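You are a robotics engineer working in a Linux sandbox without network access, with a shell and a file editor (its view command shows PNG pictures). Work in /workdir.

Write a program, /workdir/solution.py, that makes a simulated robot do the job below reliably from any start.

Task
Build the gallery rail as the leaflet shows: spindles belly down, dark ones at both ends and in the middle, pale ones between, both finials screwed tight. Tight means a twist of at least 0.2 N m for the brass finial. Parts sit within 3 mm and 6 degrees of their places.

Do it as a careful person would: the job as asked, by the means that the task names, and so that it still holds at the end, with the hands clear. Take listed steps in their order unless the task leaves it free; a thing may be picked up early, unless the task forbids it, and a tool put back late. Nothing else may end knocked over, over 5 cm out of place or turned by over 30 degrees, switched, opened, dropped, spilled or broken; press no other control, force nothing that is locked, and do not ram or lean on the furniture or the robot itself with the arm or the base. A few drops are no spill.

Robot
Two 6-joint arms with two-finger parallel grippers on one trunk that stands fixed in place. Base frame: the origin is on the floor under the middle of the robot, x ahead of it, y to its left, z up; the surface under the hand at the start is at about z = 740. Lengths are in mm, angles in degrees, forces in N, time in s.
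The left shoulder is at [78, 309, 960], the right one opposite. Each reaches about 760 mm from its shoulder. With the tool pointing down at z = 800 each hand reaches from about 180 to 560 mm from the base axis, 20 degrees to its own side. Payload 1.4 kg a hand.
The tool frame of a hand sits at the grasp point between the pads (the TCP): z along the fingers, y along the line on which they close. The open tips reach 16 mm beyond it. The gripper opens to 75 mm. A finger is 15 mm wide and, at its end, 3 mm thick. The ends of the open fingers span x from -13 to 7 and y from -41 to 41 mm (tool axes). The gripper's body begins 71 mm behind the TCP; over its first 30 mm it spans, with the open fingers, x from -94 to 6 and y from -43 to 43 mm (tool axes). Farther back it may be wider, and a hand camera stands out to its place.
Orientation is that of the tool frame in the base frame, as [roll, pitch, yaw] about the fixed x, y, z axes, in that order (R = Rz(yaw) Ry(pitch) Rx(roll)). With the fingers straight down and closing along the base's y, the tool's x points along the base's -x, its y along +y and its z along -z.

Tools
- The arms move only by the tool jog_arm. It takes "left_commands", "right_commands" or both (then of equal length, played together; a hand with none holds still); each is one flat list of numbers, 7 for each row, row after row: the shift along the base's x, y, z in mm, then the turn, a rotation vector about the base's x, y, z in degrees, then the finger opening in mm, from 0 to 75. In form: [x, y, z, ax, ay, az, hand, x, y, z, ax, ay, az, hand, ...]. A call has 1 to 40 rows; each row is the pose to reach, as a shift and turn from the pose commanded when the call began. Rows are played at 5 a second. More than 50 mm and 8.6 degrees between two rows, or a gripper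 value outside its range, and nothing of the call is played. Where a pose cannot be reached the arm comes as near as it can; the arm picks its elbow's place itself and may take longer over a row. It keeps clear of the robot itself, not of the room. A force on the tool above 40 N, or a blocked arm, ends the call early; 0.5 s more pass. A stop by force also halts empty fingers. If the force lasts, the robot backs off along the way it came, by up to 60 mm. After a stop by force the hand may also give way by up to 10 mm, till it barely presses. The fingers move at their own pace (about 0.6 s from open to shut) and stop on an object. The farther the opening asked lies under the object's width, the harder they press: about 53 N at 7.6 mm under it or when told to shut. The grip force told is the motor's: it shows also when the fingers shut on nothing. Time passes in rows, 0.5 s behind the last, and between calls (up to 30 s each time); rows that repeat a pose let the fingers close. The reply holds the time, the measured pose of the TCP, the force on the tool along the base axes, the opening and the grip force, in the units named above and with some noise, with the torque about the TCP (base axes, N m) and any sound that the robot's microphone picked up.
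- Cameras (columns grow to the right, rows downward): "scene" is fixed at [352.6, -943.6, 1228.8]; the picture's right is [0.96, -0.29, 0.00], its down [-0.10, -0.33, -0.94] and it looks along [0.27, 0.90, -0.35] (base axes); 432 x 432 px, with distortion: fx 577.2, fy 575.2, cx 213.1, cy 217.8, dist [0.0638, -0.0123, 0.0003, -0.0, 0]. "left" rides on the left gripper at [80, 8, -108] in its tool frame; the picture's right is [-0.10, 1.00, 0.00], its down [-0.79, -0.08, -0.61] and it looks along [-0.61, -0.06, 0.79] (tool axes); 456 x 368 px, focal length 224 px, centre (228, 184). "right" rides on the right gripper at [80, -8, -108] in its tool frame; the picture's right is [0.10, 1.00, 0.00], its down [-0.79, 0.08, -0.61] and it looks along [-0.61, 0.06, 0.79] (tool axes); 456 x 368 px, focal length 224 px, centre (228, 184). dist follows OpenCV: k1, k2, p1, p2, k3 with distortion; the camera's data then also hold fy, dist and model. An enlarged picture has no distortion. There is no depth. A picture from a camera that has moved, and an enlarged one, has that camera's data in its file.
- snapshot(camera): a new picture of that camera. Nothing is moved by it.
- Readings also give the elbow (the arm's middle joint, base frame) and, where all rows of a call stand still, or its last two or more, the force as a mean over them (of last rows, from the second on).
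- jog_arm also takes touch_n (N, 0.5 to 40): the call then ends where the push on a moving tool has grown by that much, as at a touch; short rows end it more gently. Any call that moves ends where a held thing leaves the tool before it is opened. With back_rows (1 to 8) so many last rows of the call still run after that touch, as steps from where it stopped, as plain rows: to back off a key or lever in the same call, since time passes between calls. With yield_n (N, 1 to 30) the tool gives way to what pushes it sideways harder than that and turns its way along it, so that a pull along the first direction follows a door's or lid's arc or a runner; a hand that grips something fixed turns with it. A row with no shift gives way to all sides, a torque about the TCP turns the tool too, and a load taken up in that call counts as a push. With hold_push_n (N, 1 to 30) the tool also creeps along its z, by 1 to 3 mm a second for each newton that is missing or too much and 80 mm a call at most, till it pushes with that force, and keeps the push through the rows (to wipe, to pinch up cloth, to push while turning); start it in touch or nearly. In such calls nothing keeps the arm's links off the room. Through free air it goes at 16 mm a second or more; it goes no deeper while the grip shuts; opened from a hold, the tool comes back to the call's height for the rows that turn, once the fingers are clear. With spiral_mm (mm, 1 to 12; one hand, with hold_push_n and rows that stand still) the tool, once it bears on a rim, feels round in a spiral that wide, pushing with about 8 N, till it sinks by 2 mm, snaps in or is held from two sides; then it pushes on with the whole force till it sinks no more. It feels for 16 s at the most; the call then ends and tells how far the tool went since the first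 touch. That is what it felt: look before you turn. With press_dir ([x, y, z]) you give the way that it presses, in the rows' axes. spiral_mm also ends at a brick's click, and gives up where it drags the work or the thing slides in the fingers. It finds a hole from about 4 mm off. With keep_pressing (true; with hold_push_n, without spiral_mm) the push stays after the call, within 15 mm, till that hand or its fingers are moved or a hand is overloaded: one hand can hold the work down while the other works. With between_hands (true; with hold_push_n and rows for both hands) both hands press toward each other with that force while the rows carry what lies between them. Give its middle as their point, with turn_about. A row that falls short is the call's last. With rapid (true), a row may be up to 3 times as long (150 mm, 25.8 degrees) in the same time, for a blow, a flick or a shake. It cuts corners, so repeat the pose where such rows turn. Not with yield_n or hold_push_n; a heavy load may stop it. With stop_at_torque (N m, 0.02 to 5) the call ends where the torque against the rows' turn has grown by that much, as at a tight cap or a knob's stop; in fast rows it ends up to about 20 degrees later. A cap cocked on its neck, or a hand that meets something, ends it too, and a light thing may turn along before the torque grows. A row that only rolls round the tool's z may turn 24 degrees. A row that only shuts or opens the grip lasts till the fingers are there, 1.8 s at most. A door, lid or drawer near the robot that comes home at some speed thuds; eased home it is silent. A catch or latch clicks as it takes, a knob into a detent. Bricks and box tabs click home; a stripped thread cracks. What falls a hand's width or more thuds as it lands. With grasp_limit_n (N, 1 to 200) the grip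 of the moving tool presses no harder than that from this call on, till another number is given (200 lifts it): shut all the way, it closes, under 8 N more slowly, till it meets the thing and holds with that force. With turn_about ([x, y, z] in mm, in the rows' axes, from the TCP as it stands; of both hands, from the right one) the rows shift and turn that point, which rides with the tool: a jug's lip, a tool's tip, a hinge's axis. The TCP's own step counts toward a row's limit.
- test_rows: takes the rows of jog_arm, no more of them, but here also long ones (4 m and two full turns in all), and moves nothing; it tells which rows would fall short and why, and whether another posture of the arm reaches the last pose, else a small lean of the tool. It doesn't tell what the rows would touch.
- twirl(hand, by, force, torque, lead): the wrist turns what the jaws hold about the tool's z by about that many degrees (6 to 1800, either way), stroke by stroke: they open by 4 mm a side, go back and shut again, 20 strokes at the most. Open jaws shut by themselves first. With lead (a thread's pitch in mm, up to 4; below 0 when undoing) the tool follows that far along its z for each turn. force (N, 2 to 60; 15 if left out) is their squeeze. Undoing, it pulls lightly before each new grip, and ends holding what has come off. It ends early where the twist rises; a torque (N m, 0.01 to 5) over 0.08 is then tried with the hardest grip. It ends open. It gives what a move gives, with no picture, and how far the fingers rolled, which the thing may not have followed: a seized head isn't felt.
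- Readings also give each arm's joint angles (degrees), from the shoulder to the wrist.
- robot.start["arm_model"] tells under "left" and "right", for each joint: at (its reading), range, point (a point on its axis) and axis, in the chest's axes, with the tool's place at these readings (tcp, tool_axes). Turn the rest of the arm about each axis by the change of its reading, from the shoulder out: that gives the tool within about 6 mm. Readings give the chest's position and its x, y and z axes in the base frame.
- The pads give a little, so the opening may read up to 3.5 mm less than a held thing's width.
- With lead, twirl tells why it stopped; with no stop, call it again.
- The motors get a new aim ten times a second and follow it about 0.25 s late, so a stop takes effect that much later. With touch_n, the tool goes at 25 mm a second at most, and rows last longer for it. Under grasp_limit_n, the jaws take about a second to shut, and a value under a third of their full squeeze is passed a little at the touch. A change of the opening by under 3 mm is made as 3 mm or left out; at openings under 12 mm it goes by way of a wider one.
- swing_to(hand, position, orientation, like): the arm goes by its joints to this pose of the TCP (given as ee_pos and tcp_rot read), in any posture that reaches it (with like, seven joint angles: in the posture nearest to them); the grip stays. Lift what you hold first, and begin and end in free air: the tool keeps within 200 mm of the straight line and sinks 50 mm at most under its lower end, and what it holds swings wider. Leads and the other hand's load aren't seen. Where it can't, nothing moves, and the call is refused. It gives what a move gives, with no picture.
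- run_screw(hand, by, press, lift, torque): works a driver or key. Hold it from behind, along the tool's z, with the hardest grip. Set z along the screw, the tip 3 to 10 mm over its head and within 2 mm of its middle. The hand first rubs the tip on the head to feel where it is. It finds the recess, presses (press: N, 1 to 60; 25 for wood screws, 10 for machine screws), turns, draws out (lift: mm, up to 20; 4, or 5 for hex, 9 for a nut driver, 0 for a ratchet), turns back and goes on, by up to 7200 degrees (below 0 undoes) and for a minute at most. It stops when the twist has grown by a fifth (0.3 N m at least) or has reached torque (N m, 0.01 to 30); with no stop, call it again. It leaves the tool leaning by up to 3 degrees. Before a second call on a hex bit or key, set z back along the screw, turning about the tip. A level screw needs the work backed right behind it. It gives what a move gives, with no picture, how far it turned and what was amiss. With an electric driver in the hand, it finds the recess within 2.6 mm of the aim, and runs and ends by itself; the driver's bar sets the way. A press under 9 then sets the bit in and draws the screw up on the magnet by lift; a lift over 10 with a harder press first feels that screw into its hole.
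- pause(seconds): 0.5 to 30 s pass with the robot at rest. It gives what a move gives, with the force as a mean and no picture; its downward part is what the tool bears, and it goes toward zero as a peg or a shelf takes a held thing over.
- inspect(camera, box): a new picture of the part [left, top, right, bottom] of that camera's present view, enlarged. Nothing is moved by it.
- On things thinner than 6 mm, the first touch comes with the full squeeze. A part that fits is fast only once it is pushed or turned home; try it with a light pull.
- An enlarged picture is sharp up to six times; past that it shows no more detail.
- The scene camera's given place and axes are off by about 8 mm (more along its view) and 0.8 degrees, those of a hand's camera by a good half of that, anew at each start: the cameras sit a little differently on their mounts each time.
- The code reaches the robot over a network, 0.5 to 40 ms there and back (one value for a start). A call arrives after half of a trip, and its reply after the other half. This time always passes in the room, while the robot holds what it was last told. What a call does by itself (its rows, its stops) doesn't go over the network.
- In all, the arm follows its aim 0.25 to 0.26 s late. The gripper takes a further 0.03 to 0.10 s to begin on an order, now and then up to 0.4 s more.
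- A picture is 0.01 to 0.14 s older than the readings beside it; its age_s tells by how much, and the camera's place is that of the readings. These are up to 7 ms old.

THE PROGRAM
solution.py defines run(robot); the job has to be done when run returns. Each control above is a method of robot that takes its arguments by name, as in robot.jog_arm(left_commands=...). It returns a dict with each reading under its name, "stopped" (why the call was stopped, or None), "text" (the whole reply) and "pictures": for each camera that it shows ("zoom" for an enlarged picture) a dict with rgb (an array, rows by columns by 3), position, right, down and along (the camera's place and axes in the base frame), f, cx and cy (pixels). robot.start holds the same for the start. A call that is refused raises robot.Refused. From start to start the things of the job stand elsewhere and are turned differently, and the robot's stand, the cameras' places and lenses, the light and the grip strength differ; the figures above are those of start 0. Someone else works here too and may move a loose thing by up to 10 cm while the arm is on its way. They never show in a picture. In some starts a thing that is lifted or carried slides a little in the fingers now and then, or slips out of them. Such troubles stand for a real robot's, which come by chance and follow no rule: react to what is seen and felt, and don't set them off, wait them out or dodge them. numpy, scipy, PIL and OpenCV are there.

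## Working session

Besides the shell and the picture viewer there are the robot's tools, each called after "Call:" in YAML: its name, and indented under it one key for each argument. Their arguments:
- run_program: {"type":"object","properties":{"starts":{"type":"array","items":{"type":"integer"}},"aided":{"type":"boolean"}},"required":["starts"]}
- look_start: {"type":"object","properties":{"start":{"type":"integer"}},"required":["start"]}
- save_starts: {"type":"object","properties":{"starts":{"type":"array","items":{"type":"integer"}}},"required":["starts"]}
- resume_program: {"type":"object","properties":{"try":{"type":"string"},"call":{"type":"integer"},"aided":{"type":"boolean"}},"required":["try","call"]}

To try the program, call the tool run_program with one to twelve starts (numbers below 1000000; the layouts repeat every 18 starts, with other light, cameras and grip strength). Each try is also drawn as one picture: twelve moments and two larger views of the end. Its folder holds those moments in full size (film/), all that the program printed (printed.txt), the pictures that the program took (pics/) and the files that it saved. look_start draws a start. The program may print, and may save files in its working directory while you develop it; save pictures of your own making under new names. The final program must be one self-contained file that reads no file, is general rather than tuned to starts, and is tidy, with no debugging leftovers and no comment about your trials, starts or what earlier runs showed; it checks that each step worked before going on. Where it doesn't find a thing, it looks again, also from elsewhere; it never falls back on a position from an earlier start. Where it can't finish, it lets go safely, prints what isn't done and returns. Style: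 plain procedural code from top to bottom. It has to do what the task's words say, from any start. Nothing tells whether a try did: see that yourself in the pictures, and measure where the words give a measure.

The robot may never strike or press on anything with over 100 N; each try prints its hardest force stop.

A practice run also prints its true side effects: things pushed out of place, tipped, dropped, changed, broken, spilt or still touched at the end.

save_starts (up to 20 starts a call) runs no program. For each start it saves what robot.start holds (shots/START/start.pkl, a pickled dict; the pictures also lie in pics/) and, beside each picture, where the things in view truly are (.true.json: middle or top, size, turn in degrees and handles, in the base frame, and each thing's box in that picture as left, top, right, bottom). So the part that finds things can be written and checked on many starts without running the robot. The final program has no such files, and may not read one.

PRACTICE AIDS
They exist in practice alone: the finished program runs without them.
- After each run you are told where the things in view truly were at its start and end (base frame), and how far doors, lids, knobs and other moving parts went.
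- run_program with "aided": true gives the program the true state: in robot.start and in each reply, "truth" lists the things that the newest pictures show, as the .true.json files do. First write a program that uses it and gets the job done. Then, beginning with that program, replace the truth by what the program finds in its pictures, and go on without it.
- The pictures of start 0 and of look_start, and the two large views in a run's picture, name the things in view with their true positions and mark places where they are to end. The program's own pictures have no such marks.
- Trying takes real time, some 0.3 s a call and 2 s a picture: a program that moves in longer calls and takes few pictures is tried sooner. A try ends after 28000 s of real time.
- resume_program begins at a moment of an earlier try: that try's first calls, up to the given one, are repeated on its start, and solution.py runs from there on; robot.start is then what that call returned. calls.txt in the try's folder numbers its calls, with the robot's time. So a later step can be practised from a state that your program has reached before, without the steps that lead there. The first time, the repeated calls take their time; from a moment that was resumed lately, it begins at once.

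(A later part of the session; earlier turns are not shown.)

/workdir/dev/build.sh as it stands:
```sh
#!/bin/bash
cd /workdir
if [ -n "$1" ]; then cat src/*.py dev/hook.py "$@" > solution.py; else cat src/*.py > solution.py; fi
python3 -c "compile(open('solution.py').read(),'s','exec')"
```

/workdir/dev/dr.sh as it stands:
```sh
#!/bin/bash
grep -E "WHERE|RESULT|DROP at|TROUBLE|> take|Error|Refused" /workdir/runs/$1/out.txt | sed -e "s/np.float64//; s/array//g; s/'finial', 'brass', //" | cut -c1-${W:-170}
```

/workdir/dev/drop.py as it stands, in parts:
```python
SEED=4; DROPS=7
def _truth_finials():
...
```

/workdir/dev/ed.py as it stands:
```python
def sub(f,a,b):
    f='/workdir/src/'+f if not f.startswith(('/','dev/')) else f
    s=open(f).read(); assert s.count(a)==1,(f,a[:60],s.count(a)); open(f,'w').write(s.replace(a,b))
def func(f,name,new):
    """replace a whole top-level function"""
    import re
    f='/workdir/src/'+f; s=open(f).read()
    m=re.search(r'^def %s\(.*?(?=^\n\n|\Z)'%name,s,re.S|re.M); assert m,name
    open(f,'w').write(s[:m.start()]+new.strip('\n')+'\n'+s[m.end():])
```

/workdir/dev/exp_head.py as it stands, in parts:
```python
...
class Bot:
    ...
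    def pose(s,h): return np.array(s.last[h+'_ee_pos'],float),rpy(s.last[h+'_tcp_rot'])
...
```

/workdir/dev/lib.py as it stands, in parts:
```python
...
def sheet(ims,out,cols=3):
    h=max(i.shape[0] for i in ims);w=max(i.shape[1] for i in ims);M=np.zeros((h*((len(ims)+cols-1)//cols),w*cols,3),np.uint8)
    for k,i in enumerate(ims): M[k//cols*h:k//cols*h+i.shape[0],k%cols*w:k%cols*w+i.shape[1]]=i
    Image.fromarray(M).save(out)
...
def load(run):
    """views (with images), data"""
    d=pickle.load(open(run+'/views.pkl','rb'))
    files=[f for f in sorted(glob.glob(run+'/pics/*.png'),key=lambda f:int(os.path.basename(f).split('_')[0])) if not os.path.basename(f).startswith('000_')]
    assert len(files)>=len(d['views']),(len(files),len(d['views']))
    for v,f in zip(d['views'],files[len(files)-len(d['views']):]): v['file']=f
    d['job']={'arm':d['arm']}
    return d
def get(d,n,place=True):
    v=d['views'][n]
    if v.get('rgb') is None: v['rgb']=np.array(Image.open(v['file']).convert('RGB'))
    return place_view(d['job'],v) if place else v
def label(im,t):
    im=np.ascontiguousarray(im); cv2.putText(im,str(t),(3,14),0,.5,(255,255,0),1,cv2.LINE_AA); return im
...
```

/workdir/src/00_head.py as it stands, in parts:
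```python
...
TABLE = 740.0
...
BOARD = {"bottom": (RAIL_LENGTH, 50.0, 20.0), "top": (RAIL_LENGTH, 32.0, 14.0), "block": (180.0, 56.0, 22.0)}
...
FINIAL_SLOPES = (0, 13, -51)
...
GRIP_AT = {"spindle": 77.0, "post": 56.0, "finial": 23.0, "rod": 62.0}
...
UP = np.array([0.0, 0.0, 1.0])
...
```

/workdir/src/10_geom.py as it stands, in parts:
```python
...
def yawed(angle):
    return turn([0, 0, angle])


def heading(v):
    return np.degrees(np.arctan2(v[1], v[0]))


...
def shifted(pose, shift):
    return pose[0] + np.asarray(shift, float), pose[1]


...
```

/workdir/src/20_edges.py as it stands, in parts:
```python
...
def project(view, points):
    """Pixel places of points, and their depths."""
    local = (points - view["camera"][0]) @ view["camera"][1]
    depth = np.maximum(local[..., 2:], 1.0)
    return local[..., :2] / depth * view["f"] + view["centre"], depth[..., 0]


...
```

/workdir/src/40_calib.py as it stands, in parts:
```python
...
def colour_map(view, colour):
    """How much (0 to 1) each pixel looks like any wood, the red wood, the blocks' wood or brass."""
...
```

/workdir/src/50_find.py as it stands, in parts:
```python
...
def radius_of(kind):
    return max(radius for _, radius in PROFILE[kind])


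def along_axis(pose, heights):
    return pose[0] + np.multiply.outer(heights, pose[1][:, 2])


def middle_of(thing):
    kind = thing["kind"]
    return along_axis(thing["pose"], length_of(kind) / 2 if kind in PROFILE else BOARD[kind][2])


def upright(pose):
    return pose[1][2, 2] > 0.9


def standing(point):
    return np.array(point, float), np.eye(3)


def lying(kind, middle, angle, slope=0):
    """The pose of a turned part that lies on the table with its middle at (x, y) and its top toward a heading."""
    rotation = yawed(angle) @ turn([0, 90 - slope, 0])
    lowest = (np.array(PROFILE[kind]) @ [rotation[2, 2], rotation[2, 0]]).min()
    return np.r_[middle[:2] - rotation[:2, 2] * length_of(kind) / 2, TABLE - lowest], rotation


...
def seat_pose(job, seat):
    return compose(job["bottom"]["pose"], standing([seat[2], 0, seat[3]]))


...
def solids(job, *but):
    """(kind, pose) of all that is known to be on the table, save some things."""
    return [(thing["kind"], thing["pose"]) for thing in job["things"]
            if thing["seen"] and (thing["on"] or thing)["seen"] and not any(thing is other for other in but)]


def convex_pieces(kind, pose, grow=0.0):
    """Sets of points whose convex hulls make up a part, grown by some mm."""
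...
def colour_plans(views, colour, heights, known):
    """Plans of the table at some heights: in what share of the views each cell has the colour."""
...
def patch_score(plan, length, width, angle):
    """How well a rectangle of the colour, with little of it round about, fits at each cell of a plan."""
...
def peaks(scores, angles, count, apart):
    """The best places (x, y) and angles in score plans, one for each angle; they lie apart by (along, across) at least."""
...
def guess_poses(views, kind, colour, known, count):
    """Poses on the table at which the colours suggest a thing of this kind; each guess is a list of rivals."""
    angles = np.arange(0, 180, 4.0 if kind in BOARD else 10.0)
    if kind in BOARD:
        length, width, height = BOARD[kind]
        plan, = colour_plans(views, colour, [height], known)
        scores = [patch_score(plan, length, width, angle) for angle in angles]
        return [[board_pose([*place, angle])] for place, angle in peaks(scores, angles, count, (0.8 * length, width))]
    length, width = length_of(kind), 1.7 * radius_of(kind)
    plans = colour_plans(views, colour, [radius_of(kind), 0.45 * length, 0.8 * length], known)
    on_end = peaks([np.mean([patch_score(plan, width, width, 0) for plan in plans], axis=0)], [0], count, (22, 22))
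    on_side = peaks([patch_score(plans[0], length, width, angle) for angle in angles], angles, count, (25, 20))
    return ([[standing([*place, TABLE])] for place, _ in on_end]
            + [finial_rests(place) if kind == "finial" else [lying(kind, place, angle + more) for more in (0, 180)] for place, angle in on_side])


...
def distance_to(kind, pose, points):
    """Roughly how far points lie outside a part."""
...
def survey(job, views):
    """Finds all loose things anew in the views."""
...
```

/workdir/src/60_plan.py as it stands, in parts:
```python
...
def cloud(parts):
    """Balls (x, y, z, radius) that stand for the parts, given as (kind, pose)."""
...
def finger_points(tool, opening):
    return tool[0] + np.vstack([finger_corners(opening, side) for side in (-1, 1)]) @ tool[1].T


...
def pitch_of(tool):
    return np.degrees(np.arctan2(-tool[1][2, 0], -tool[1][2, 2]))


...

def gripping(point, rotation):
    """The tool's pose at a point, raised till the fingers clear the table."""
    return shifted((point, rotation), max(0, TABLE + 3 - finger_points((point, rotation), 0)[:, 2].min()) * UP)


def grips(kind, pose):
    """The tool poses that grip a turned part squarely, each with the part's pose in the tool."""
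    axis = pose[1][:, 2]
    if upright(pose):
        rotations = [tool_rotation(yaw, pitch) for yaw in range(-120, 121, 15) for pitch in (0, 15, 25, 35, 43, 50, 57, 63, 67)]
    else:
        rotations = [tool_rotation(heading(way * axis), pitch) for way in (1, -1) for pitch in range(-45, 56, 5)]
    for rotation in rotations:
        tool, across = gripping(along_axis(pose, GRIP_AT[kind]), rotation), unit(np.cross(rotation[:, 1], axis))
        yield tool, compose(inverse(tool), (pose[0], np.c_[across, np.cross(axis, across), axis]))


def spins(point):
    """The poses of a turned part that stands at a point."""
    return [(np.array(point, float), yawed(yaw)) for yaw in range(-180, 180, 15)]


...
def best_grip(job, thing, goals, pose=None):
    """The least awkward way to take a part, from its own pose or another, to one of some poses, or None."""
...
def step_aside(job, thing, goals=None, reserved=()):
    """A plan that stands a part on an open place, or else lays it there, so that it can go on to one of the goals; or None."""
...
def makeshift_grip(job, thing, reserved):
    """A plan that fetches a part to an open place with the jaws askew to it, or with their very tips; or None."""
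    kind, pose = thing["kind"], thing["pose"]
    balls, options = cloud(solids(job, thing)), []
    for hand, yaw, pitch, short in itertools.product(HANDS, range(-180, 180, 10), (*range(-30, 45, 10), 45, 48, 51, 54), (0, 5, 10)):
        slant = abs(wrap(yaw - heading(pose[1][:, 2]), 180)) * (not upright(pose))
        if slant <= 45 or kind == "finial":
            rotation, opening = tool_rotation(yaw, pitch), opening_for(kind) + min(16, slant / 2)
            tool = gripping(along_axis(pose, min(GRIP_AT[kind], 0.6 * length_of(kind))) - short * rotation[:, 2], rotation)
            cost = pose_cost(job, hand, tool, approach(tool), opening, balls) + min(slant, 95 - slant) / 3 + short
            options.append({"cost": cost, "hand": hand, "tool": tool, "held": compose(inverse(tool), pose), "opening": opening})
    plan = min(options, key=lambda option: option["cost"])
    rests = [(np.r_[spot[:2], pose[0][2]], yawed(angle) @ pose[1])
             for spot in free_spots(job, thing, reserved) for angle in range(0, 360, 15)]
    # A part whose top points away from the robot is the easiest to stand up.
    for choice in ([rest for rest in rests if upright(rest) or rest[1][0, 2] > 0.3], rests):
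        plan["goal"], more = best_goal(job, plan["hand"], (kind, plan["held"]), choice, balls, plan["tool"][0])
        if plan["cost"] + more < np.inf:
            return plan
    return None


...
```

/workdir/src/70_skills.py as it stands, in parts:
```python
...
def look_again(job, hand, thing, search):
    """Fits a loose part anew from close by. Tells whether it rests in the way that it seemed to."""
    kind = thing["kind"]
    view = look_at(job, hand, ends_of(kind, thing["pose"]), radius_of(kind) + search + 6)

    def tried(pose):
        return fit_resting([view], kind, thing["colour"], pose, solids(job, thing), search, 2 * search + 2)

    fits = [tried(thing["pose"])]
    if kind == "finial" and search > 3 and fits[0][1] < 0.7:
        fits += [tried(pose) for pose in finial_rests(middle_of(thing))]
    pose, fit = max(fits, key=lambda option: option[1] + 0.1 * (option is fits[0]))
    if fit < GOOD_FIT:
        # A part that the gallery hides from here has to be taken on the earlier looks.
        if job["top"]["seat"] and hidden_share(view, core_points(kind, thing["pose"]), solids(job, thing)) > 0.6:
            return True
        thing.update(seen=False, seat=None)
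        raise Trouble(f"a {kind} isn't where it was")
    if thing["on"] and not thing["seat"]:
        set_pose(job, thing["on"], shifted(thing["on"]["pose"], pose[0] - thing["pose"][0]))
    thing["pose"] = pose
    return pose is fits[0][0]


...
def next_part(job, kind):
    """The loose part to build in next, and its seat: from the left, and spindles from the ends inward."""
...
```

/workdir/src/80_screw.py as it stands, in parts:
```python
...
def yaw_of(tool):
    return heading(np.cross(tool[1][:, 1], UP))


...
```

```bash
cd /workdir && grep -n "def colour_map" -A22 src/40_calib.py; grep -n "def colour_at" -A8 src/40_calib.py; cat dev/lib.py | head -40; cat dev/s4.py | head -30
```

```text
22:def colour_map(view, colour):
23-    """How much (0 to 1) each pixel looks like any wood, the red wood, the blocks' wood or brass."""
24-    if ("colour", colour) not in view:
25-        red, warm = np.moveaxis(colour_ratios(view) - view["grey"], -1, 0)
26-        ruddy = red - 0.33 * warm
27-        view["colour", colour] = free_mask(view) * {
28-            "wood": lambda: ramp(warm, 0.22, 0.4),
29-            "red": lambda: ramp(warm, 0.3, 0.5) * ramp(ruddy, 0.085, 0.12),
30-            "tan": lambda: ramp(warm, 0.25, 0.42) * ramp(ruddy, 0.125, 0.095) * ramp(ruddy, -0.04, 0),
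31-            "brass": lambda: ramp(warm, 0.3, 0.55) * ramp(ruddy, 0.005, -0.025)}[colour]()
32-    return view["colour", colour]
33-
34-
35-def find_holes(view):
36-    """Pixel places of small dark spots with wood all round them."""
37-    red = cv2.GaussianBlur(view["rgb"][..., 0].astype(np.float32), (0, 0), 0.8)
38-    ground = cv2.morphologyEx(red, cv2.MORPH_CLOSE, cv2.getStructuringElement(cv2.MORPH_ELLIPSE, (33, 33)))
39-    labels, _ = ndimage.label(red < 0.65 * ground)
40-    wood, spots = colour_map(view, "wood"), []
41-    for label, box in enumerate(ndimage.find_objects(labels), 1):
42-        if any(part.start < 4 or part.stop > size - 4 for part, size in zip(box, red.shape)):
43-            continue
44-        box = tuple(slice(part.start - 4, part.stop + 4) for part in box)
68:def colour_at(views, colour, points):
69-    """The mean of a colour at points over the views that show them, and whether any does."""
70-    pixels = [project(view, points)[0] for view in views]
71-    seen = sum(sample(free_mask(view), p) for view, p in zip(views, pixels))
72-    return sum(sample(colour_map(view, colour), p) for view, p in zip(views, pixels)) / np.maximum(seen, 0.5), seen > 0.5
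73-
74-
75-def hole_rows(points):
76-    """Rows of evenly spaced points: for each the points' numbers and their steps along the row."""
import glob,pickle,sys,time
for _f in sorted(glob.glob('/workdir/src/*.py')): exec(compile(open(_f).read(),_f,'exec'))
from PIL import Image
np.set_printoptions(precision=2,suppress=True,linewidth=170)
def draw(view,items,scale=2,others=()):
    im=cv2.resize(np.ascontiguousarray(view['rgb']),None,fx=scale,fy=scale,interpolation=cv2.INTER_CUBIC)
    for k,(kind,pose) in enumerate(items):
        pts,_=visible_outline(view,kind,pose,others)
        for u in project(view,pts)[0]: cv2.circle(im,tuple(int(x) for x in np.round(((u+.5)*scale-.5)*16)),12,[(0,255,0),(255,0,255),(0,255,255),(255,255,0)][k%4],-1,cv2.LINE_AA,4)
    return im
def sheet(ims,out,cols=3):
    h=max(i.shape[0] for i in ims);w=max(i.shape[1] for i in ims);M=np.zeros((h*((len(ims)+cols-1)//cols),w*cols,3),np.uint8)
    for k,i in enumerate(ims): M[k//cols*h:k//cols*h+i.shape[0],k%cols*w:k%cols*w+i.shape[1]]=i
    Image.fromarray(M).save(out)
import json,os
def load(run):
    """views (with images), data"""
    d=pickle.load(open(run+'/views.pkl','rb'))
    files=[f for f in sorted(glob.glob(run+'/pics/*.png'),key=lambda f:int(os.path.basename(f).split('_')[0])) if not os.path.basename(f).startswith('000_')]
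    assert len(files)>=len(d['views']),(len(files),len(d['views']))
    for v,f in zip(d['views'],files[len(files)-len(d['views']):]): v['file']=f
    d['job']={'arm':d['arm']}
    return d
def get(d,n,place=True):
    v=d['views'][n]
    if v.get('rgb') is None: v['rgb']=np.array(Image.open(v['file']).convert('RGB'))
    return place_view(d['job'],v) if place else v
def label(im,t):
    im=np.ascontiguousarray(im); cv2.putText(im,str(t),(3,14),0,.5,(255,255,0),1,cv2.LINE_AA); return im
def truth(start):
    things={}
    for f in glob.glob('/workdir/shots/%d/pics/*.true.json'%(start%18)):
        for t in json.load(open(f))['things']: things[t['name'],tuple(t['centre'])]=t
    return list(things.values())
def true_pose(t):
    c=np.array(t['centre'],float); n=t['name']
    if 'rail' in n: return n.split()[0],board_pose([c[0],c[1],t['yaw']%180])
    if 'block' in n: return 'block',board_pose([c[0],c[1],wrap(t['yaw']+90,180)])
    kind=n.split()[-1]
    if kind not in PROFILE: return None,None
exec(open('dev/lib.py').read())
for run,ck,rng,close in (('041_start67',870,range(182,210),(180,181,210,211)),('041_start67',155,range(62,90),()),('041_start72',1142,range(170,198),()),('041_start72',1189,range(198,226),()),('041_start63',996,range(164,192),(192,)),('040_start54',1118,range(171,199),(170,199)),('038_start52',1206,range(2,30),(30,60))):
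    d=load('runs/'+run); job=pickle.load(open('runs/%s/ck_%d.pkl'%(run,ck),'rb')); V=[get(d,n) for n in rng]
    fins=[t for t in job['things'] if t['kind']=='finial' and not t['seat']]; known=solids(job,*fins); t=time.time()
    P=find_things(V,'finial','brass',known,len(fins),[],[])
    ds=lambda p:'%s head %.0f slope %.0f'%(along_axis(p,17.5).round(),heading(p[1][:,2]),np.degrees(np.arcsin(p[1][2,2])))
    print(run,[(ds(p),round(fit_resting(V,'finial','brass',p,known,4,0)[1],2)) for p in P],'%.1fs'%(time.time()-t))
    for n in close:
        v=get(d,n); F=[x for x in d['fits'] if x['n']==n][0]
        r=sorted((fit_resting([v],'finial','brass',p,known,9,20) for p in finial_rests(along_axis(F['start'],17.5))),key=lambda x:-x[1])
        print('    close',n,[(ds(p),round(float(f),2)) for p,f in r[:4]])
```

```bash
cd /workdir && cat > dev/s7.py <<'EOF'
exec(open('dev/lib.py').read())
d=load('runs/045_start71'); job=pickle.load(open('runs/045_start71/ck_2066.pkl','rb')); V=[get(d,n) for n in range(143,171)]
P=np.array([575,-342,775.]); ims=[]
for v in V:
    px,dep=project(v,P)
    if dep>40 and (px>20).all() and (px<np.array(v['rgb'].shape[1::-1])-20).all():
        r=int(45*v['f']/dep); x,y=px.astype(int)
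        crop=lambda a:cv2.resize(cv2.copyMakeBorder(a,r,r,r,r,0)[y:y+2*r,x:x+2*r],(200,200),interpolation=cv2.INTER_CUBIC)
        ims+= [label(crop(v['rgb']),v['n']),np.dstack([crop((255*colour_map(v,'brass')).astype(np.uint8))]*3)]
sheet(ims,'out/t.png',6)
EOF
python3 dev/s7.py
```

```text
(no output)
```

View /workdir/out/t.png

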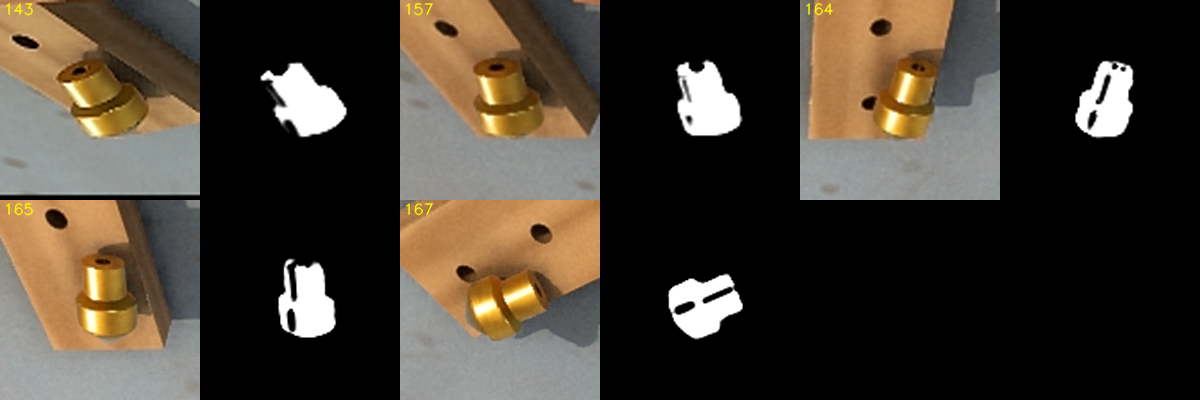

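```bash
cd /workdir && cat > /tmp/e1.py <<'EOF'
exec(open('dev/ed.py').read())
func('50_find.py','finial_rests','''def floor_at(known, place):
    """How high over the table a thing rests at a place: on a block, or not at all."""
    blocks = [pose for kind, pose in known if kind == "block"]
    return BOARD["block"][2] * any(distance_to("block", pose, np.r_[place[:2], TABLE + 5]) < 0 for pose in blocks)


def finial_rests(middle, known):
    """All the ways in which a finial may rest at a place."""
    poses = [lying("finial", middle, angle, slope) for slope in FINIAL_SLOPES for angle in range(0, 360, 40)]
    return [shifted(pose, floor_at(known, middle) * UP) for pose in [standing([*middle[:2], TABLE])] + poses]
''')
sub('50_find.py','''    return ([[standing([*place, TABLE])] for place, _ in on_end]
            + [finial_rests(place) if kind == "finial" else [lying(kind, place, angle + more) for more in (0, 180)] for place, angle in on_side])
''','''    guesses = [[standing([*place, TABLE])] for place, _ in on_end]
    if kind != "finial":
        return guesses + [[lying(kind, place, angle + more) for more in (0, 180)] for place, angle in on_side]
    # A finial that has slipped may have come to rest on a block.
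    plan, = colour_plans(views, colour, [BOARD["block"][2] + radius_of(kind)], [part for part in known if part[0] != "block"])
    on_block = [peak for peak in peaks([patch_score(plan, width, width, 0)], [0], count, (22, 22)) if floor_at(known, peak[0])]
    return guesses + [finial_rests(place, known) for place, _ in on_side + on_block]
''')
sub('70_skills.py','finial_rests(middle_of(thing))','finial_rests(middle_of(thing), solids(job))')
func('60_plan.py','gripping','''def lowest(kind, pose):
    return convex_pieces(kind, pose)[..., 2].min()


def gripping(point, rotation, floor):
    """The tool's pose at a point, raised till the fingers clear a floor."""
    return shifted((point, rotation), max(0, floor + 3 - finger_points((point, rotation), 0)[:, 2].min()) * UP)
''')
sub('60_plan.py','''    axis = pose[1][:, 2]
    if upright(pose):''','''    axis, floor = pose[1][:, 2], lowest(kind, pose)
    if upright(pose):''')
sub('60_plan.py','gripping(along_axis(pose, GRIP_AT[kind]), rotation)','gripping(along_axis(pose, GRIP_AT[kind]), rotation, floor)')
sub('60_plan.py','''    balls, options = cloud(solids(job, thing)), []
    for hand, yaw, pitch, short''','''    balls, floor, options = cloud(solids(job, thing)), lowest(kind, pose), []
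    for hand, yaw, pitch, short''')
sub('60_plan.py','- short * rotation[:, 2], rotation)','- short * rotation[:, 2], rotation, floor)')
sub('60_plan.py','rests = [(np.r_[spot[:2], pose[0][2]], yawed(angle) @ pose[1])','rests = [(spot + (pose[0][2] - floor) * UP, yawed(angle) @ pose[1])')
EOF
python3 /tmp/e1.py; grep -n "gripping(\|finial_rests(" src/*.py | cut -c1-150
cat > dev/s7.py <<'EOF'
exec(open('dev/lib.py').read())
d=load('runs/045_start71')
for ck,a in ((2066,143),(2113,171),(2160,199),(1966,109),(1864,74)):
    job=pickle.load(open('runs/045_start71/ck_%d.pkl'%ck,'rb')); V=[get(d,n) for n in range(a,a+28)]
    t=time.time(); survey(job,V); th,seat=next_part(job,'finial'); p=th['pose']; t1=time.time()
    goals=spins(seat_pose(job,seat)[0])
    plan=best_grip(job,th,goals) or step_aside(job,th,goals) or makeshift_grip(job,th,())
    print(ck,middle_of(th).round(),round(heading(p[1][:,2])),round(np.degrees(np.arcsin(p[1][2,2]))),'%.0fs %.0fs'%(t1-t,time.time()-t1),plan and (plan['tool'][0],round(yaw_of(plan['tool'])),round(pitch_of(plan['tool'])),plan['goal'][0]))
EOF
python3 dev/s7.py
```

```text
src/50_find.py:41:def finial_rests(middle, known):
src/50_find.py:162:    return guesses + [finial_rests(place, known) for place, _ in on_side + on_block]
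src/60_plan.py:90:def gripping(point, rotation, floor):
src/60_plan.py:103:        tool, across = gripping(along_axis(pose, GRIP_AT[kind]), rotation, floor), unit(np.cross(rotation[:, 1], axis))
src/60_plan.py:175:            tool = gripping(along_axis(pose, min(GRIP_AT[kind], 0.6 * length_of(kind))) - short * rotation[:, 2], rotation, floor)
src/70_skills.py:87:        fits += [tried(pose) for pose in finial_rests(middle_of(thing), solids(job))]
2066 [ 576. -339.  774.] 0 13 6s 21s (array([ 581.58, -339.11,  781.58]), 0, 25, array([ 316.25, -444.84,  752.5 ]))
2113 [ 576. -339.  774.] 1 13 7s 21s (array([ 581.67, -338.84,  781.58]), 1, 25, array([ 316.25, -444.84,  752.5 ]))
2160 [ 576. -340.  774.] 0 13 6s 21s (array([ 581.36, -339.7 ,  781.58]), 0, 25, array([ 316.25, -444.84,  752.5 ]))
1966 [ 564. -249.  752.] 9 13 5s 18s (array([ 567.16, -248.77,  759.62]), 20, 20, array([ 325. , -460. ,  748.4]))
1864 [ 532. -288.  752.] 136 13 6s 12s (array([ 529.96, -285.17,  759.62]), 50, 20, array([ 325. , -460. ,  748.4]))
```

```bash
cd /workdir && sed -i 's/^SEED=4; DROPS=7/SEED=5; DROPS=6/' dev/drop.py && dev/build.sh dev/drop.py && echo ok
```

```text
ok
```

Call:
resume_program:
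  try: "045_start71"
  call: 2066

```text
start 71: the program ran to its end; ended at 3703 s after 699 calls; force stops 0; side effects: gallery finial1 is still touched; gallery finial1 was dropped, not set down; picture: runs/046_start71/film.png
truly, at the start (base frame, mm): bottom rail middle [552.0, -31.0, 798.0], turned -95.0 degrees; top rail middle [419.0, -43.0, 747.0], turned -88.0 degrees; end post middle [645.0, 76.0, 775.0], turned -135.0 degrees; end post middle [259.0, -303.0, 775.0], turned 174.0 degrees; dark spindle middle [401.0, 290.0, 797.0], turned -94.0 degrees; pale spindle middle [445.0, 287.0, 797.0], turned -94.0 degrees; pale spindle middle [538.0, -346.0, 797.0], turned -87.0 degrees; dark spindle middle [494.0, -348.0, 797.0], turned -87.0 degrees; dark spindle middle [489.0, 284.0, 797.0], turned -94.0 degrees; pale spindle middle [450.0, -350.0, 797.0], turned -87.0 degrees; pale spindle middle [533.0, 281.0, 797.0], turned -94.0 degrees; dark spindle middle [582.0, -344.0, 797.0], turned -87.0 degrees; brass finial middle [584.0, 383.0, 753.0], turned -80.0 degrees; brass finial middle [446.0, -428.0, 753.0], turned -64.0 degrees; spindle block middle [467.0, 286.0, 751.0], turned -94.0 degrees; spindle block middle [516.0, -347.0, 751.0], turned -87.0 degrees
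truly, at the end (base frame, mm): bottom rail middle [429.0, -10.0, 798.0], turned -90.0 degrees; top rail middle [429.0, -11.0, 837.0], turned -90.0 degrees; end post middle [431.0, 204.0, 795.0], turned -128.0 degrees; end post middle [428.0, -226.0, 795.0], turned -98.0 degrees; dark spindle middle [430.0, 157.0, 795.0], turned -110.0 degrees; pale spindle middle [430.0, 109.0, 795.0], turned -124.0 degrees; pale spindle middle [429.0, -82.0, 795.0], turned -56.0 degrees; dark spindle middle [428.0, -178.0, 795.0], turned -76.0 degrees; dark spindle middle [429.0, 13.0, 795.0], turned -125.0 degrees; pale spindle middle [428.0, -130.0, 795.0], turned -57.0 degrees; pale spindle middle [430.0, 61.0, 795.0], turned -124.0 degrees; dark spindle middle [429.0, -34.0, 795.0], turned -57.0 degrees; brass finial middle [431.0, 205.0, 861.0], turned 56.0 degrees; brass finial middle [424.0, -225.0, 892.0], turned -112.0 degrees; spindle block middle [523.0, -366.0, 751.0], turned -81.0 degrees; spindle block middle [465.0, 285.0, 751.0], turned -94.0 degrees
drop 0 True 2
drop 1 True 1
drop 2 True 1
drop 3 True 1
drop 4 True 1
drop 5 True 1
drop 6 True 1
```

```bash
cd /workdir && dev/dr.sh 046_start71 | grep -v "> take" ; cp -r src src_bak_046; dev/build.sh dev/full.py && echo built
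```

```text
[ 2696 c2066 v0] TROUBLE a finial is missing @ next_part < run < <module> < _run_code < _run_module_as_main
[ 2756 c2113 v28] WHERE (([ 577., -339.,  774.]), 1, 13)
[ 2845 c2163 v34] RESULT 0 True attempts 2 time 149
[ 2845 c2163 v34] DROP at [ 547.35 -399.83  927.72]
[ 2906 c2212 v62] WHERE (([ 643., -605.,  752.]), 18, 13)
[ 2989 c2263 v68] RESULT 1 True attempts 1 time 138
[ 2989 c2263 v68] DROP at [ 469.14 -284.49  929.21]
[ 3054 c2313 v96] WHERE (([ 553., -272.,  752.]), -176, 13)
[ 3086 c2334 v100] RESULT 2 True attempts 1 time 91
[ 3086 c2334 v100] DROP at [ 344.56 -306.31  923.1 ]
[ 3150 c2386 v128] WHERE (([ 423., -274.,  752.]), -15, 13)
[ 3242 c2446 v135] RESULT 3 True attempts 1 time 150
[ 3242 c2446 v135] DROP at [ 440.29 -231.32  926.39]
[ 3303 c2495 v163] WHERE (([ 464., -269.,  755.]), 40, -51)
[ 3454 c2585 v172] RESULT 4 True attempts 1 time 206
[ 3454 c2585 v172] DROP at [ 343.16 -440.92  927.33]
[ 3516 c2634 v200] WHERE (([ 358., -448.,  752.]), -26, 13)
[ 3548 c2657 v204] RESULT 5 True attempts 1 time 88
[ 3548 c2657 v204] DROP at [ 506.14 -273.49  927.01]
[ 3613 c2707 v232] WHERE (([ 537., -225.,  752.]), -54, 13)
[ 3703 c2765 v238] RESULT 6 True attempts 1 time 149
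built
```

Call:
run_program:
  starts: [67,72,73,77,80,84,87,88]

```text
start 67: the program ran to its end; ended at 1548 s after 1269 calls; force stops 0; side effects: none; picture: runs/047_start67/film.png
truly, at the start (base frame, mm): bottom rail middle [556.0, -9.0, 798.0], turned -83.0 degrees; top rail middle [430.0, -68.0, 747.0], turned -92.0 degrees; end post middle [547.0, 436.0, 775.0], turned -161.0 degrees; end post middle [301.0, -78.0, 775.0], turned -9.0 degrees; dark spindle middle [429.0, 330.0, 797.0], turned -102.0 degrees; pale spindle middle [472.0, 321.0, 797.0], turned -102.0 degrees; pale spindle middle [616.0, -295.0, 797.0], turned -93.0 degrees; dark spindle middle [572.0, -292.0, 797.0], turned -93.0 degrees; dark spindle middle [515.0, 311.0, 797.0], turned -102.0 degrees; pale spindle middle [528.0, -290.0, 797.0], turned -93.0 degrees; pale spindle middle [558.0, 302.0, 797.0], turned -102.0 degrees; dark spindle middle [660.0, -298.0, 797.0], turned -93.0 degrees; brass finial middle [351.0, 298.0, 753.0], turned -47.0 degrees; brass finial middle [487.0, -404.0, 757.0], turned -66.0 degrees; spindle block middle [494.0, 316.0, 751.0], turned -102.0 degrees; spindle block middle [594.0, -294.0, 751.0], turned -93.0 degrees
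truly, at the end (base frame, mm): bottom rail middle [436.0, 34.0, 798.0], turned -91.0 degrees; top rail middle [436.0, 34.0, 837.0], turned -91.0 degrees; end post middle [440.0, 249.0, 795.0], turned 169.0 degrees; end post middle [431.0, -181.0, 795.0], turned -26.0 degrees; dark spindle middle [439.0, 201.0, 795.0], turned -118.0 degrees; pale spindle middle [438.0, 153.0, 795.0], turned -118.0 degrees; pale spindle middle [434.0, -38.0, 795.0], turned -64.0 degrees; dark spindle middle [432.0, -133.0, 795.0], turned -93.0 degrees; dark spindle middle [436.0, 58.0, 795.0], turned -133.0 degrees; pale spindle middle [433.0, -85.0, 795.0], turned -79.0 degrees; pale spindle middle [437.0, 106.0, 795.0], turned -133.0 degrees; dark spindle middle [435.0, 10.0, 795.0], turned -64.0 degrees; brass finial middle [440.0, 249.0, 861.0], turned 77.0 degrees; brass finial middle [431.0, -181.0, 861.0], turned 173.0 degrees; spindle block middle [492.0, 316.0, 751.0], turned -102.0 degrees; spindle block middle [591.0, -294.0, 751.0], turned -94.0 degrees
The gallery rail is built, and both finials are tight.

start 72: the program ran to its end; ended at 1552 s after 1233 calls; force stops 0; side effects: none; picture: runs/047_start72/film.png
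truly, at the start (base frame, mm): bottom rail middle [662.0, -15.0, 798.0], turned -96.0 degrees; top rail middle [555.0, 2.0, 747.0], turned -94.0 degrees; end post middle [400.0, 56.0, 775.0], turned 37.0 degrees; end post middle [445.0, -205.0, 775.0], turned 162.0 degrees; dark spindle middle [478.0, 302.0, 797.0], turned -88.0 degrees; pale spindle middle [522.0, 304.0, 797.0], turned -88.0 degrees; pale spindle middle [521.0, -308.0, 797.0], turned -89.0 degrees; dark spindle middle [477.0, -309.0, 797.0], turned -89.0 degrees; dark spindle middle [566.0, 306.0, 797.0], turned -88.0 degrees; pale spindle middle [433.0, -310.0, 797.0], turned -89.0 degrees; pale spindle middle [609.0, 307.0, 797.0], turned -88.0 degrees; dark spindle middle [565.0, -307.0, 797.0], turned -89.0 degrees; brass finial middle [551.0, 377.0, 753.0], turned 33.0 degrees; brass finial middle [696.0, -361.0, 757.0], turned -68.0 degrees; spindle block middle [544.0, 305.0, 751.0], turned -88.0 degrees; spindle block middle [499.0, -308.0, 751.0], turned -89.0 degrees
truly, at the end (base frame, mm): bottom rail middle [440.0, 4.0, 798.0], turned -91.0 degrees; top rail middle [440.0, 3.0, 837.0], turned -91.0 degrees; end post middle [443.0, 218.0, 795.0], turned 95.0 degrees; end post middle [438.0, -211.0, 795.0], turned 172.0 degrees; dark spindle middle [442.0, 171.0, 795.0], turned -103.0 degrees; pale spindle middle [442.0, 123.0, 795.0], turned -119.0 degrees; dark spindle middle [439.0, -164.0, 795.0], turned -75.0 degrees; dark spindle middle [441.0, 27.0, 795.0], turned -132.0 degrees; pale spindle middle [439.0, -116.0, 795.0], turned -59.0 degrees; pale spindle middle [441.0, 75.0, 795.0], turned -119.0 degrees; brass finial middle [443.0, 219.0, 861.0], turned 8.0 degrees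; brass finial middle [438.0, -211.0, 861.0], turned 140.0 degrees; spindle block middle [498.0, -308.0, 751.0], turned -89.0 degrees; spindle block middle [541.0, 305.0, 751.0], turned -88.0 degrees
The gallery rail is built, and both finials are tight.

start 73: the program ran to its end; ended at 1515 s after 1196 calls; force stops 0; side effects: none; picture: runs/047_start73/film.png
truly, at the start (base frame, mm): bottom rail middle [528.0, 9.0, 798.0], turned -82.0 degrees; top rail middle [410.0, 25.0, 747.0], turned -95.0 degrees; end post middle [407.0, 294.0, 775.0], turned 152.0 degrees; end post middle [622.0, -198.0, 775.0], turned -121.0 degrees; dark spindle middle [526.0, 349.0, 797.0], turned -94.0 degrees; pale spindle middle [570.0, 346.0, 797.0], turned -94.0 degrees; pale spindle middle [482.0, -292.0, 797.0], turned -89.0 degrees; dark spindle middle [438.0, -293.0, 797.0], turned -89.0 degrees; dark spindle middle [614.0, 343.0, 797.0], turned -94.0 degrees; pale spindle middle [394.0, -294.0, 797.0], turned -89.0 degrees; pale spindle middle [658.0, 340.0, 797.0], turned -94.0 degrees; dark spindle middle [526.0, -292.0, 797.0], turned -89.0 degrees; brass finial middle [444.0, 372.0, 753.0], turned 116.0 degrees; brass finial middle [539.0, -417.0, 753.0], turned 56.0 degrees; spindle block middle [460.0, -293.0, 751.0], turned -89.0 degrees; spindle block middle [592.0, 345.0, 751.0], turned -94.0 degrees
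truly, at the end (base frame, mm): bottom rail middle [421.0, 17.0, 798.0], turned -91.0 degrees; top rail middle [422.0, 17.0, 837.0], turned -90.0 degrees; end post middle [424.0, 232.0, 795.0], turned 141.0 degrees; end post middle [419.0, -197.0, 795.0], turned -122.0 degrees; dark spindle middle [423.0, 184.0, 795.0], turned -111.0 degrees; pale spindle middle [422.0, 137.0, 795.0], turned -127.0 degrees; pale spindle middle [421.0, -54.0, 795.0], turned -60.0 degrees; dark spindle middle [420.0, -150.0, 795.0], turned -75.0 degrees; dark spindle middle [421.0, 41.0, 795.0], turned -126.0 degrees; pale spindle middle [420.0, -102.0, 795.0], turned -60.0 degrees; pale spindle middle [422.0, 89.0, 795.0], turned -127.0 degrees; brass finial middle [423.0, 232.0, 861.0], turned 48.0 degrees; brass finial middle [419.0, -198.0, 861.0], turned 57.0 degrees; spindle block middle [459.0, -293.0, 751.0], turned -89.0 degrees; spindle block middle [589.0, 345.0, 751.0], turned -94.0 degrees
The gallery rail is built, and both finials are tight.

start 77: the program ran to its end; ended at 1755 s after 1353 calls; force stops 0; side effects: none; picture: runs/047_start77/film.png
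truly, at the start (base frame, mm): bottom rail middle [636.0, 22.0, 798.0], turned -93.0 degrees; top rail middle [445.0, 35.0, 747.0], turned -83.0 degrees; end post middle [523.0, 159.0, 775.0], turned 108.0 degrees; end post middle [524.0, -44.0, 775.0], turned -75.0 degrees; dark spindle middle [448.0, 346.0, 797.0], turned -98.0 degrees; pale spindle middle [492.0, 341.0, 797.0], turned -98.0 degrees; pale spindle middle [549.0, -269.0, 797.0], turned -89.0 degrees; dark spindle middle [505.0, -270.0, 797.0], turned -89.0 degrees; dark spindle middle [536.0, 335.0, 797.0], turned -98.0 degrees; pale spindle middle [461.0, -272.0, 797.0], turned -89.0 degrees; pale spindle middle [579.0, 329.0, 797.0], turned -98.0 degrees; dark spindle middle [593.0, -268.0, 797.0], turned -89.0 degrees; brass finial middle [442.0, 410.0, 753.0], turned 179.0 degrees; brass finial middle [400.0, -296.0, 757.0], turned -62.0 degrees; spindle block middle [514.0, 338.0, 751.0], turned -98.0 degrees; spindle block middle [527.0, -270.0, 751.0], turned -89.0 degrees
truly, at the end (base frame, mm): bottom rail middle [442.0, 57.0, 798.0], turned -89.0 degrees; top rail middle [441.0, 56.0, 837.0], turned -89.0 degrees; end post middle [438.0, 272.0, 795.0], turned 115.0 degrees; end post middle [445.0, -158.0, 795.0], turned -121.0 degrees; dark spindle middle [439.0, 224.0, 795.0], turned -121.0 degrees; pale spindle middle [440.0, 176.0, 795.0], turned -111.0 degrees; pale spindle middle [443.0, -15.0, 795.0], turned -56.0 degrees; dark spindle middle [444.0, -110.0, 795.0], turned -55.0 degrees; dark spindle middle [441.0, 81.0, 795.0], turned -126.0 degrees; pale spindle middle [444.0, -63.0, 795.0], turned -55.0 degrees; pale spindle middle [441.0, 128.0, 795.0], turned -122.0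 degrees; dark spindle middle [442.0, 33.0, 795.0], turned -31.0 degrees; brass finial middle [438.0, 272.0, 861.0], turned 24.0 degrees; brass finial middle [445.0, -158.0, 861.0], turned 162.0 degrees; spindle block middle [510.0, 338.0, 751.0], turned -97.0 degrees; spindle block middle [524.0, -270.0, 751.0], turned -88.0 degrees
Looking again: the place for a post can't be made out.
Looking again: a finial isn't where it was.
The gallery rail is built, and both finials are tight.

start 80: the program ran to its end; ended at 1800 s after 1442 calls; force stops 0; side effects: none; picture: runs/047_start80/film.png
truly, at the start (base frame, mm): bottom rail middle [546.0, 29.0, 798.0], turned -85.0 degrees; top rail middle [432.0, -1.0, 747.0], turned -95.0 degrees; end post middle [533.0, 372.0, 775.0], turned 49.0 degrees; end post middle [673.0, -270.0, 775.0], turned 128.0 degrees; dark spindle middle [464.0, 310.0, 797.0], turned -90.0 degrees; pale spindle middle [508.0, 310.0, 797.0], turned -90.0 degrees; pale spindle middle [535.0, -337.0, 797.0], turned -89.0 degrees; dark spindle middle [491.0, -337.0, 797.0], turned -89.0 degrees; dark spindle middle [552.0, 310.0, 797.0], turned -90.0 degrees; pale spindle middle [447.0, -338.0, 797.0], turned -89.0 degrees; pale spindle middle [596.0, 310.0, 797.0], turned -90.0 degrees; dark spindle middle [579.0, -336.0, 797.0], turned -89.0 degrees; brass finial middle [466.0, 404.0, 753.0], turned 62.0 degrees; brass finial middle [506.0, -417.0, 753.0], turned -61.0 degrees; spindle block middle [530.0, 310.0, 751.0], turned -90.0 degrees; spindle block middle [513.0, -337.0, 751.0], turned -89.0 degrees
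truly, at the end (base frame, mm): bottom rail middle [441.0, -39.0, 798.0], turned -92.0 degrees; top rail middle [441.0, -40.0, 837.0], turned -91.0 degrees; end post middle [447.0, 176.0, 795.0], turned 2.0 degrees; end post middle [435.0, -254.0, 795.0], turned 88.0 degrees; pale spindle middle [438.0, -111.0, 795.0], turned -57.0 degrees; dark spindle middle [436.0, -207.0, 795.0], turned -80.0 degrees; dark spindle middle [441.0, -16.0, 795.0], turned -125.0 degrees; pale spindle middle [437.0, -159.0, 795.0], turned -78.0 degrees; pale spindle middle [443.0, 32.0, 795.0], turned -122.0 degrees; dark spindle middle [440.0, -63.0, 795.0], turned -53.0 degrees; brass finial middle [447.0, 176.0, 861.0], turned 37.0 degrees; brass finial middle [435.0, -254.0, 861.0], turned -89.0 degrees; spindle block middle [512.0, -337.0, 751.0], turned -89.0 degrees; spindle block middle [529.0, 310.0, 751.0], turned -90.0 degrees
Looking again: a finial isn't where it was.
Looking again: a finial slipped out of the right hand.
The gallery rail is built, and both finials are tight.

start 84: the program ran to its end; ended at 1442 s after 1234 calls; force stops 0; side effects: none; picture: runs/047_start84/film.png
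truly, at the start (base frame, mm): bottom rail middle [550.0, 41.0, 798.0], turned -103.0 degrees; top rail middle [414.0, 46.0, 747.0], turned -96.0 degrees; end post middle [684.0, 492.0, 775.0], turned 108.0 degrees; end post middle [585.0, -269.0, 775.0], turned -6.0 degrees; dark spindle middle [445.0, 361.0, 797.0], turned -83.0 degrees; pale spindle middle [489.0, 367.0, 797.0], turned -83.0 degrees; pale spindle middle [479.0, -248.0, 797.0], turned -84.0 degrees; dark spindle middle [435.0, -253.0, 797.0], turned -84.0 degrees; dark spindle middle [532.0, 373.0, 797.0], turned -83.0 degrees; pale spindle middle [391.0, -258.0, 797.0], turned -84.0 degrees; pale spindle middle [576.0, 378.0, 797.0], turned -83.0 degrees; dark spindle middle [522.0, -243.0, 797.0], turned -84.0 degrees; brass finial middle [485.0, 486.0, 757.0], turned -98.0 degrees; brass finial middle [597.0, -371.0, 757.0], turned -121.0 degrees; spindle block middle [511.0, 370.0, 751.0], turned -83.0 degrees; spindle block middle [457.0, -250.0, 751.0], turned -84.0 degrees
truly, at the end (base frame, mm): bottom rail middle [435.0, 73.0, 798.0], turned -90.0 degrees; top rail middle [436.0, 72.0, 837.0], turned -90.0 degrees; end post middle [434.0, 288.0, 795.0], turned 94.0 degrees; end post middle [436.0, -142.0, 795.0], turned -7.0 degrees; dark spindle middle [435.0, 240.0, 795.0], turned -113.0 degrees; pale spindle middle [435.0, 192.0, 795.0], turned -113.0 degrees; pale spindle middle [436.0, 1.0, 795.0], turned -53.0 degrees; dark spindle middle [436.0, -94.0, 795.0], turned -54.0 degrees; dark spindle middle [435.0, 97.0, 795.0], turned -128.0 degrees; pale spindle middle [436.0, -47.0, 795.0], turned -54.0 degrees; pale spindle middle [435.0, 144.0, 795.0], turned -111.0 degrees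; dark spindle middle [435.0, 49.0, 795.0], turned -38.0 degrees; brass finial middle [434.0, 288.0, 861.0], turned 95.0 degrees; brass finial middle [436.0, -142.0, 861.0], turned 128.0 degrees; spindle block middle [508.0, 370.0, 751.0], turned -83.0 degrees; spindle block middle [454.0, -250.0, 751.0], turned -84.0 degrees
The gallery rail is built, and both finials are tight.

start 87: the program ran to its end; ended at 1347 s after 1120 calls; force stops 0; side effects: none; picture: runs/047_start87/film.png
truly, at the start (base frame, mm): bottom rail middle [569.0, -10.0, 798.0], turned -94.0 degrees; top rail middle [475.0, -13.0, 747.0], turned -85.0 degrees; end post middle [661.0, 477.0, 775.0], turned 175.0 degrees; end post middle [737.0, -379.0, 775.0], turned -160.0 degrees; dark spindle middle [379.0, 285.0, 797.0], turned -76.0 degrees; pale spindle middle [422.0, 295.0, 797.0], turned -76.0 degrees; pale spindle middle [501.0, -322.0, 797.0], turned -97.0 degrees; dark spindle middle [457.0, -316.0, 797.0], turned -97.0 degrees; dark spindle middle [464.0, 306.0, 797.0], turned -76.0 degrees; pale spindle middle [413.0, -311.0, 797.0], turned -97.0 degrees; pale spindle middle [507.0, 317.0, 797.0], turned -76.0 degrees; dark spindle middle [544.0, -327.0, 797.0], turned -97.0 degrees; brass finial middle [520.0, 391.0, 757.0], turned -59.0 degrees; brass finial middle [518.0, -405.0, 757.0], turned -85.0 degrees; spindle block middle [443.0, 301.0, 751.0], turned -76.0 degrees; spindle block middle [479.0, -319.0, 751.0], turned -97.0 degrees
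truly, at the end (base frame, mm): bottom rail middle [427.0, -12.0, 798.0], turned -91.0 degrees; top rail middle [428.0, -13.0, 837.0], turned -90.0 degrees; end post middle [430.0, 202.0, 795.0], turned 143.0 degrees; end post middle [425.0, -227.0, 795.0], turned -144.0 degrees; dark spindle middle [429.0, 155.0, 795.0], turned -94.0 degrees; pale spindle middle [429.0, 107.0, 795.0], turned -106.0 degrees; pale spindle middle [427.0, -84.0, 795.0], turned -68.0 degrees; dark spindle middle [426.0, -180.0, 795.0], turned -83.0 degrees; dark spindle middle [428.0, 11.0, 795.0], turned -108.0 degrees; pale spindle middle [426.0, -132.0, 795.0], turned -69.0 degrees; pale spindle middle [428.0, 59.0, 795.0], turned -106.0 degrees; dark spindle middle [427.0, -36.0, 795.0], turned -53.0 degrees; brass finial middle [430.0, 203.0, 861.0], turned 158.0 degrees; brass finial middle [425.0, -227.0, 861.0], turned 144.0 degrees; spindle block middle [442.0, 300.0, 751.0], turned -76.0 degrees; spindle block middle [478.0, -319.0, 751.0], turned -97.0 degrees
The gallery rail is built, and both finials are tight.

start 88: the program ran to its end; ended at 1491 s after 1205 calls; force stops 0; side effects: none; picture: runs/047_start88/film.png
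truly, at the start (base frame, mm): bottom rail middle [570.0, -35.0, 798.0], turned 96.0 degrees; top rail middle [402.0, -31.0, 747.0], turned -92.0 degrees; end post middle [668.0, 71.0, 775.0], turned 106.0 degrees; end post middle [710.0, -394.0, 775.0], turned 21.0 degrees; dark spindle middle [443.0, 258.0, 797.0], turned -82.0 degrees; pale spindle middle [487.0, 264.0, 797.0], turned -82.0 degrees; pale spindle middle [488.0, -367.0, 797.0], turned -80.0 degrees; dark spindle middle [445.0, -375.0, 797.0], turned -80.0 degrees; dark spindle middle [530.0, 270.0, 797.0], turned -82.0 degrees; pale spindle middle [401.0, -383.0, 797.0], turned -80.0 degrees; pale spindle middle [574.0, 276.0, 797.0], turned -82.0 degrees; dark spindle middle [531.0, -359.0, 797.0], turned -80.0 degrees; brass finial middle [458.0, 371.0, 757.0], turned -69.0 degrees; brass finial middle [395.0, -464.0, 753.0], turned -75.0 degrees; spindle block middle [508.0, 267.0, 751.0], turned -82.0 degrees; spindle block middle [466.0, -371.0, 751.0], turned -80.0 degrees
truly, at the end (base frame, mm): bottom rail middle [430.0, -45.0, 798.0], turned 90.0 degrees; top rail middle [430.0, -45.0, 837.0], turned -90.0 degrees; end post middle [431.0, 170.0, 795.0], turned 106.0 degrees; end post middle [431.0, -260.0, 795.0], turned 6.0 degrees; dark spindle middle [430.0, 122.0, 795.0], turned -98.0 degrees; pale spindle middle [430.0, 74.0, 795.0], turned -98.0 degrees; pale spindle middle [430.0, -117.0, 795.0], turned -34.0 degrees; dark spindle middle [430.0, -212.0, 795.0], turned -50.0 degrees; dark spindle middle [430.0, -21.0, 795.0], turned -113.0 degrees; pale spindle middle [430.0, -164.0, 795.0], turned -46.0 degrees; pale spindle middle [430.0, 27.0, 795.0], turned -128.0 degrees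; dark spindle middle [430.0, -69.0, 795.0], turned -35.0 degrees; brass finial middle [430.0, 170.0, 861.0], turned 142.0 degrees; brass finial middle [430.0, -260.0, 861.0], turned 16.0 degrees; spindle block middle [465.0, -370.0, 751.0], turned -79.0 degrees; spindle block middle [507.0, 267.0, 751.0], turned -82.0 degrees
Looking again: a finial isn't where it was.
The gallery rail is built, and both finials are tight.
```

```bash
cd /workdir && cat dev/sum.sh; for s in 67 72 73 77 80 84 87 88; do echo "== $s"; grep -E "TROUBLE|TIGHT" runs/047_start$s/out.txt | cut -c1-150; grep "tighten idle" runs/047_start$s/out.txt | awk '{print $(NF-3),$(NF-2),$(NF-1),$NF}' | sed 's/([^)]*)//g' | tr '\n' '|'; echo; done; ls runs/047_start80 | head -30
```

```text
#!/bin/bash
# sum.sh RUN : troubles and tightening per start
for r in /workdir/runs/$1*; do echo "== $(basename $r) $(tail -1 $r/out.txt | cut -c1-20)"; grep "TROUBLE\|Traceback\|TIGHT\|left the tool\|thud\|crack\|force" $r/out.txt | cut -c1-${W:-150} | head -${N:-8}; grep " tighten" $r/out.txt | awk '{printf "   tighten n=%d:",NF-7; for(i=NF-5;i<=NF;i++){s=$i; sub(/.*:/,"",s); sub(/\(.*/,"",s); printf " %s",s} print ""}'; done
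== 67
[ 1170 c1041 v168] TIGHT turns 6.33
[ 1539 c1264 v180] TIGHT turns 6.42
18:0.28 13:0.32 8:0.32 3:0.33|13:0.29 9:0.28 4:0.35 -1:0.34|
== 72
[ 1197 c1026 v170] TIGHT turns 6.42
[ 1544 c1229 v182] TIGHT turns 6.46
0.06 58:0.28 53:0.36 49:0.35|-1:0.32 -6:0.32 -11:0.31 -16:0.37|
== 73
[ 1098 c951 v162] TIGHT turns 6.34
[ 1508 c1192 v176] TIGHT turns 6.46
8:0.30 3:0.34 -2:0.31 -7:0.32|-11:0.30 -17:0.33 -21:0.32 -26:0.35|
== 77
[  267 c191 v72] TROUBLE the place for a post can't be made out @ sight < set_in < fit_part < build < run
[  948 c877 v186] TROUBLE a finial isn't where it was @ look_again < take < set_aside < bring < fit_part
[ 1409 c1156 v228] TIGHT turns 6.36
[ 1747 c1349 v240] TIGHT turns 6.43
8:0.26 3:0.30 -2:0.32 -7:0.38|18:0.30 13:0.30 9:0.29 3:0.41|
== 80
[ 1151 c1005 v164] TIGHT turns 6.35
[ 1176 c1010 v166] TROUBLE a finial isn't where it was @ look_again < take < set_aside < bring < fit_part
[ 1259 c1072 v196] TROUBLE a finial slipped out of the right hand @ check_loads < travel < rise < fly < set_in < fit_part
[ 1792 c1438 v244] TIGHT turns 6.44
-31:0.24 -36:0.30 -41:0.33 -46:0.35|-2:0.29 -7:0.26 -11:0.37 -16:0.34|
== 84
[ 1102 c1007 v164] TIGHT turns 6.39
[ 1434 c1230 v176] TIGHT turns 6.40
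-6:0.30 -11:0.31 -16:0.33 -21:0.45|23:0.26 18:0.28 13:0.34 8:0.36|
== 87
[ 1042 c939 v162] TIGHT turns 6.33
[ 1340 c1116 v174] TIGHT turns 6.46
7:0.25 3:0.32 -2:0.34 -7:0.33|89:0.26 84:0.39 79:0.27 74:0.33|
== 88
[ 1072 c945 v162] TIGHT turns 6.35
[ 1083 c950 v164] TROUBLE a finial isn't where it was @ look_again < take < bring < fit_part < build
[ 1484 c1201 v204] TIGHT turns 6.53
-16:0.29 -21:0.32 -26:0.34 -31:0.32|-17:0.25 -21:0.30 -26:0.36 -31:0.34|
calls.txt
ck_1005.pkl
ck_1057.pkl
ck_1118.pkl
ck_113.pkl
ck_1291.pkl
ck_1438.pkl
ck_180.pkl
ck_254.pkl
ck_304.pkl
ck_365.pkl
ck_421.pkl
ck_469.pkl
ck_529.pkl
ck_579.pkl
ck_640.pkl
ck_707.pkl
ck_762.pkl
ck_850.pkl
ck_91.pkl
film
film.png
out.txt
pics
printed.txt
solution.py
views.pkl
```

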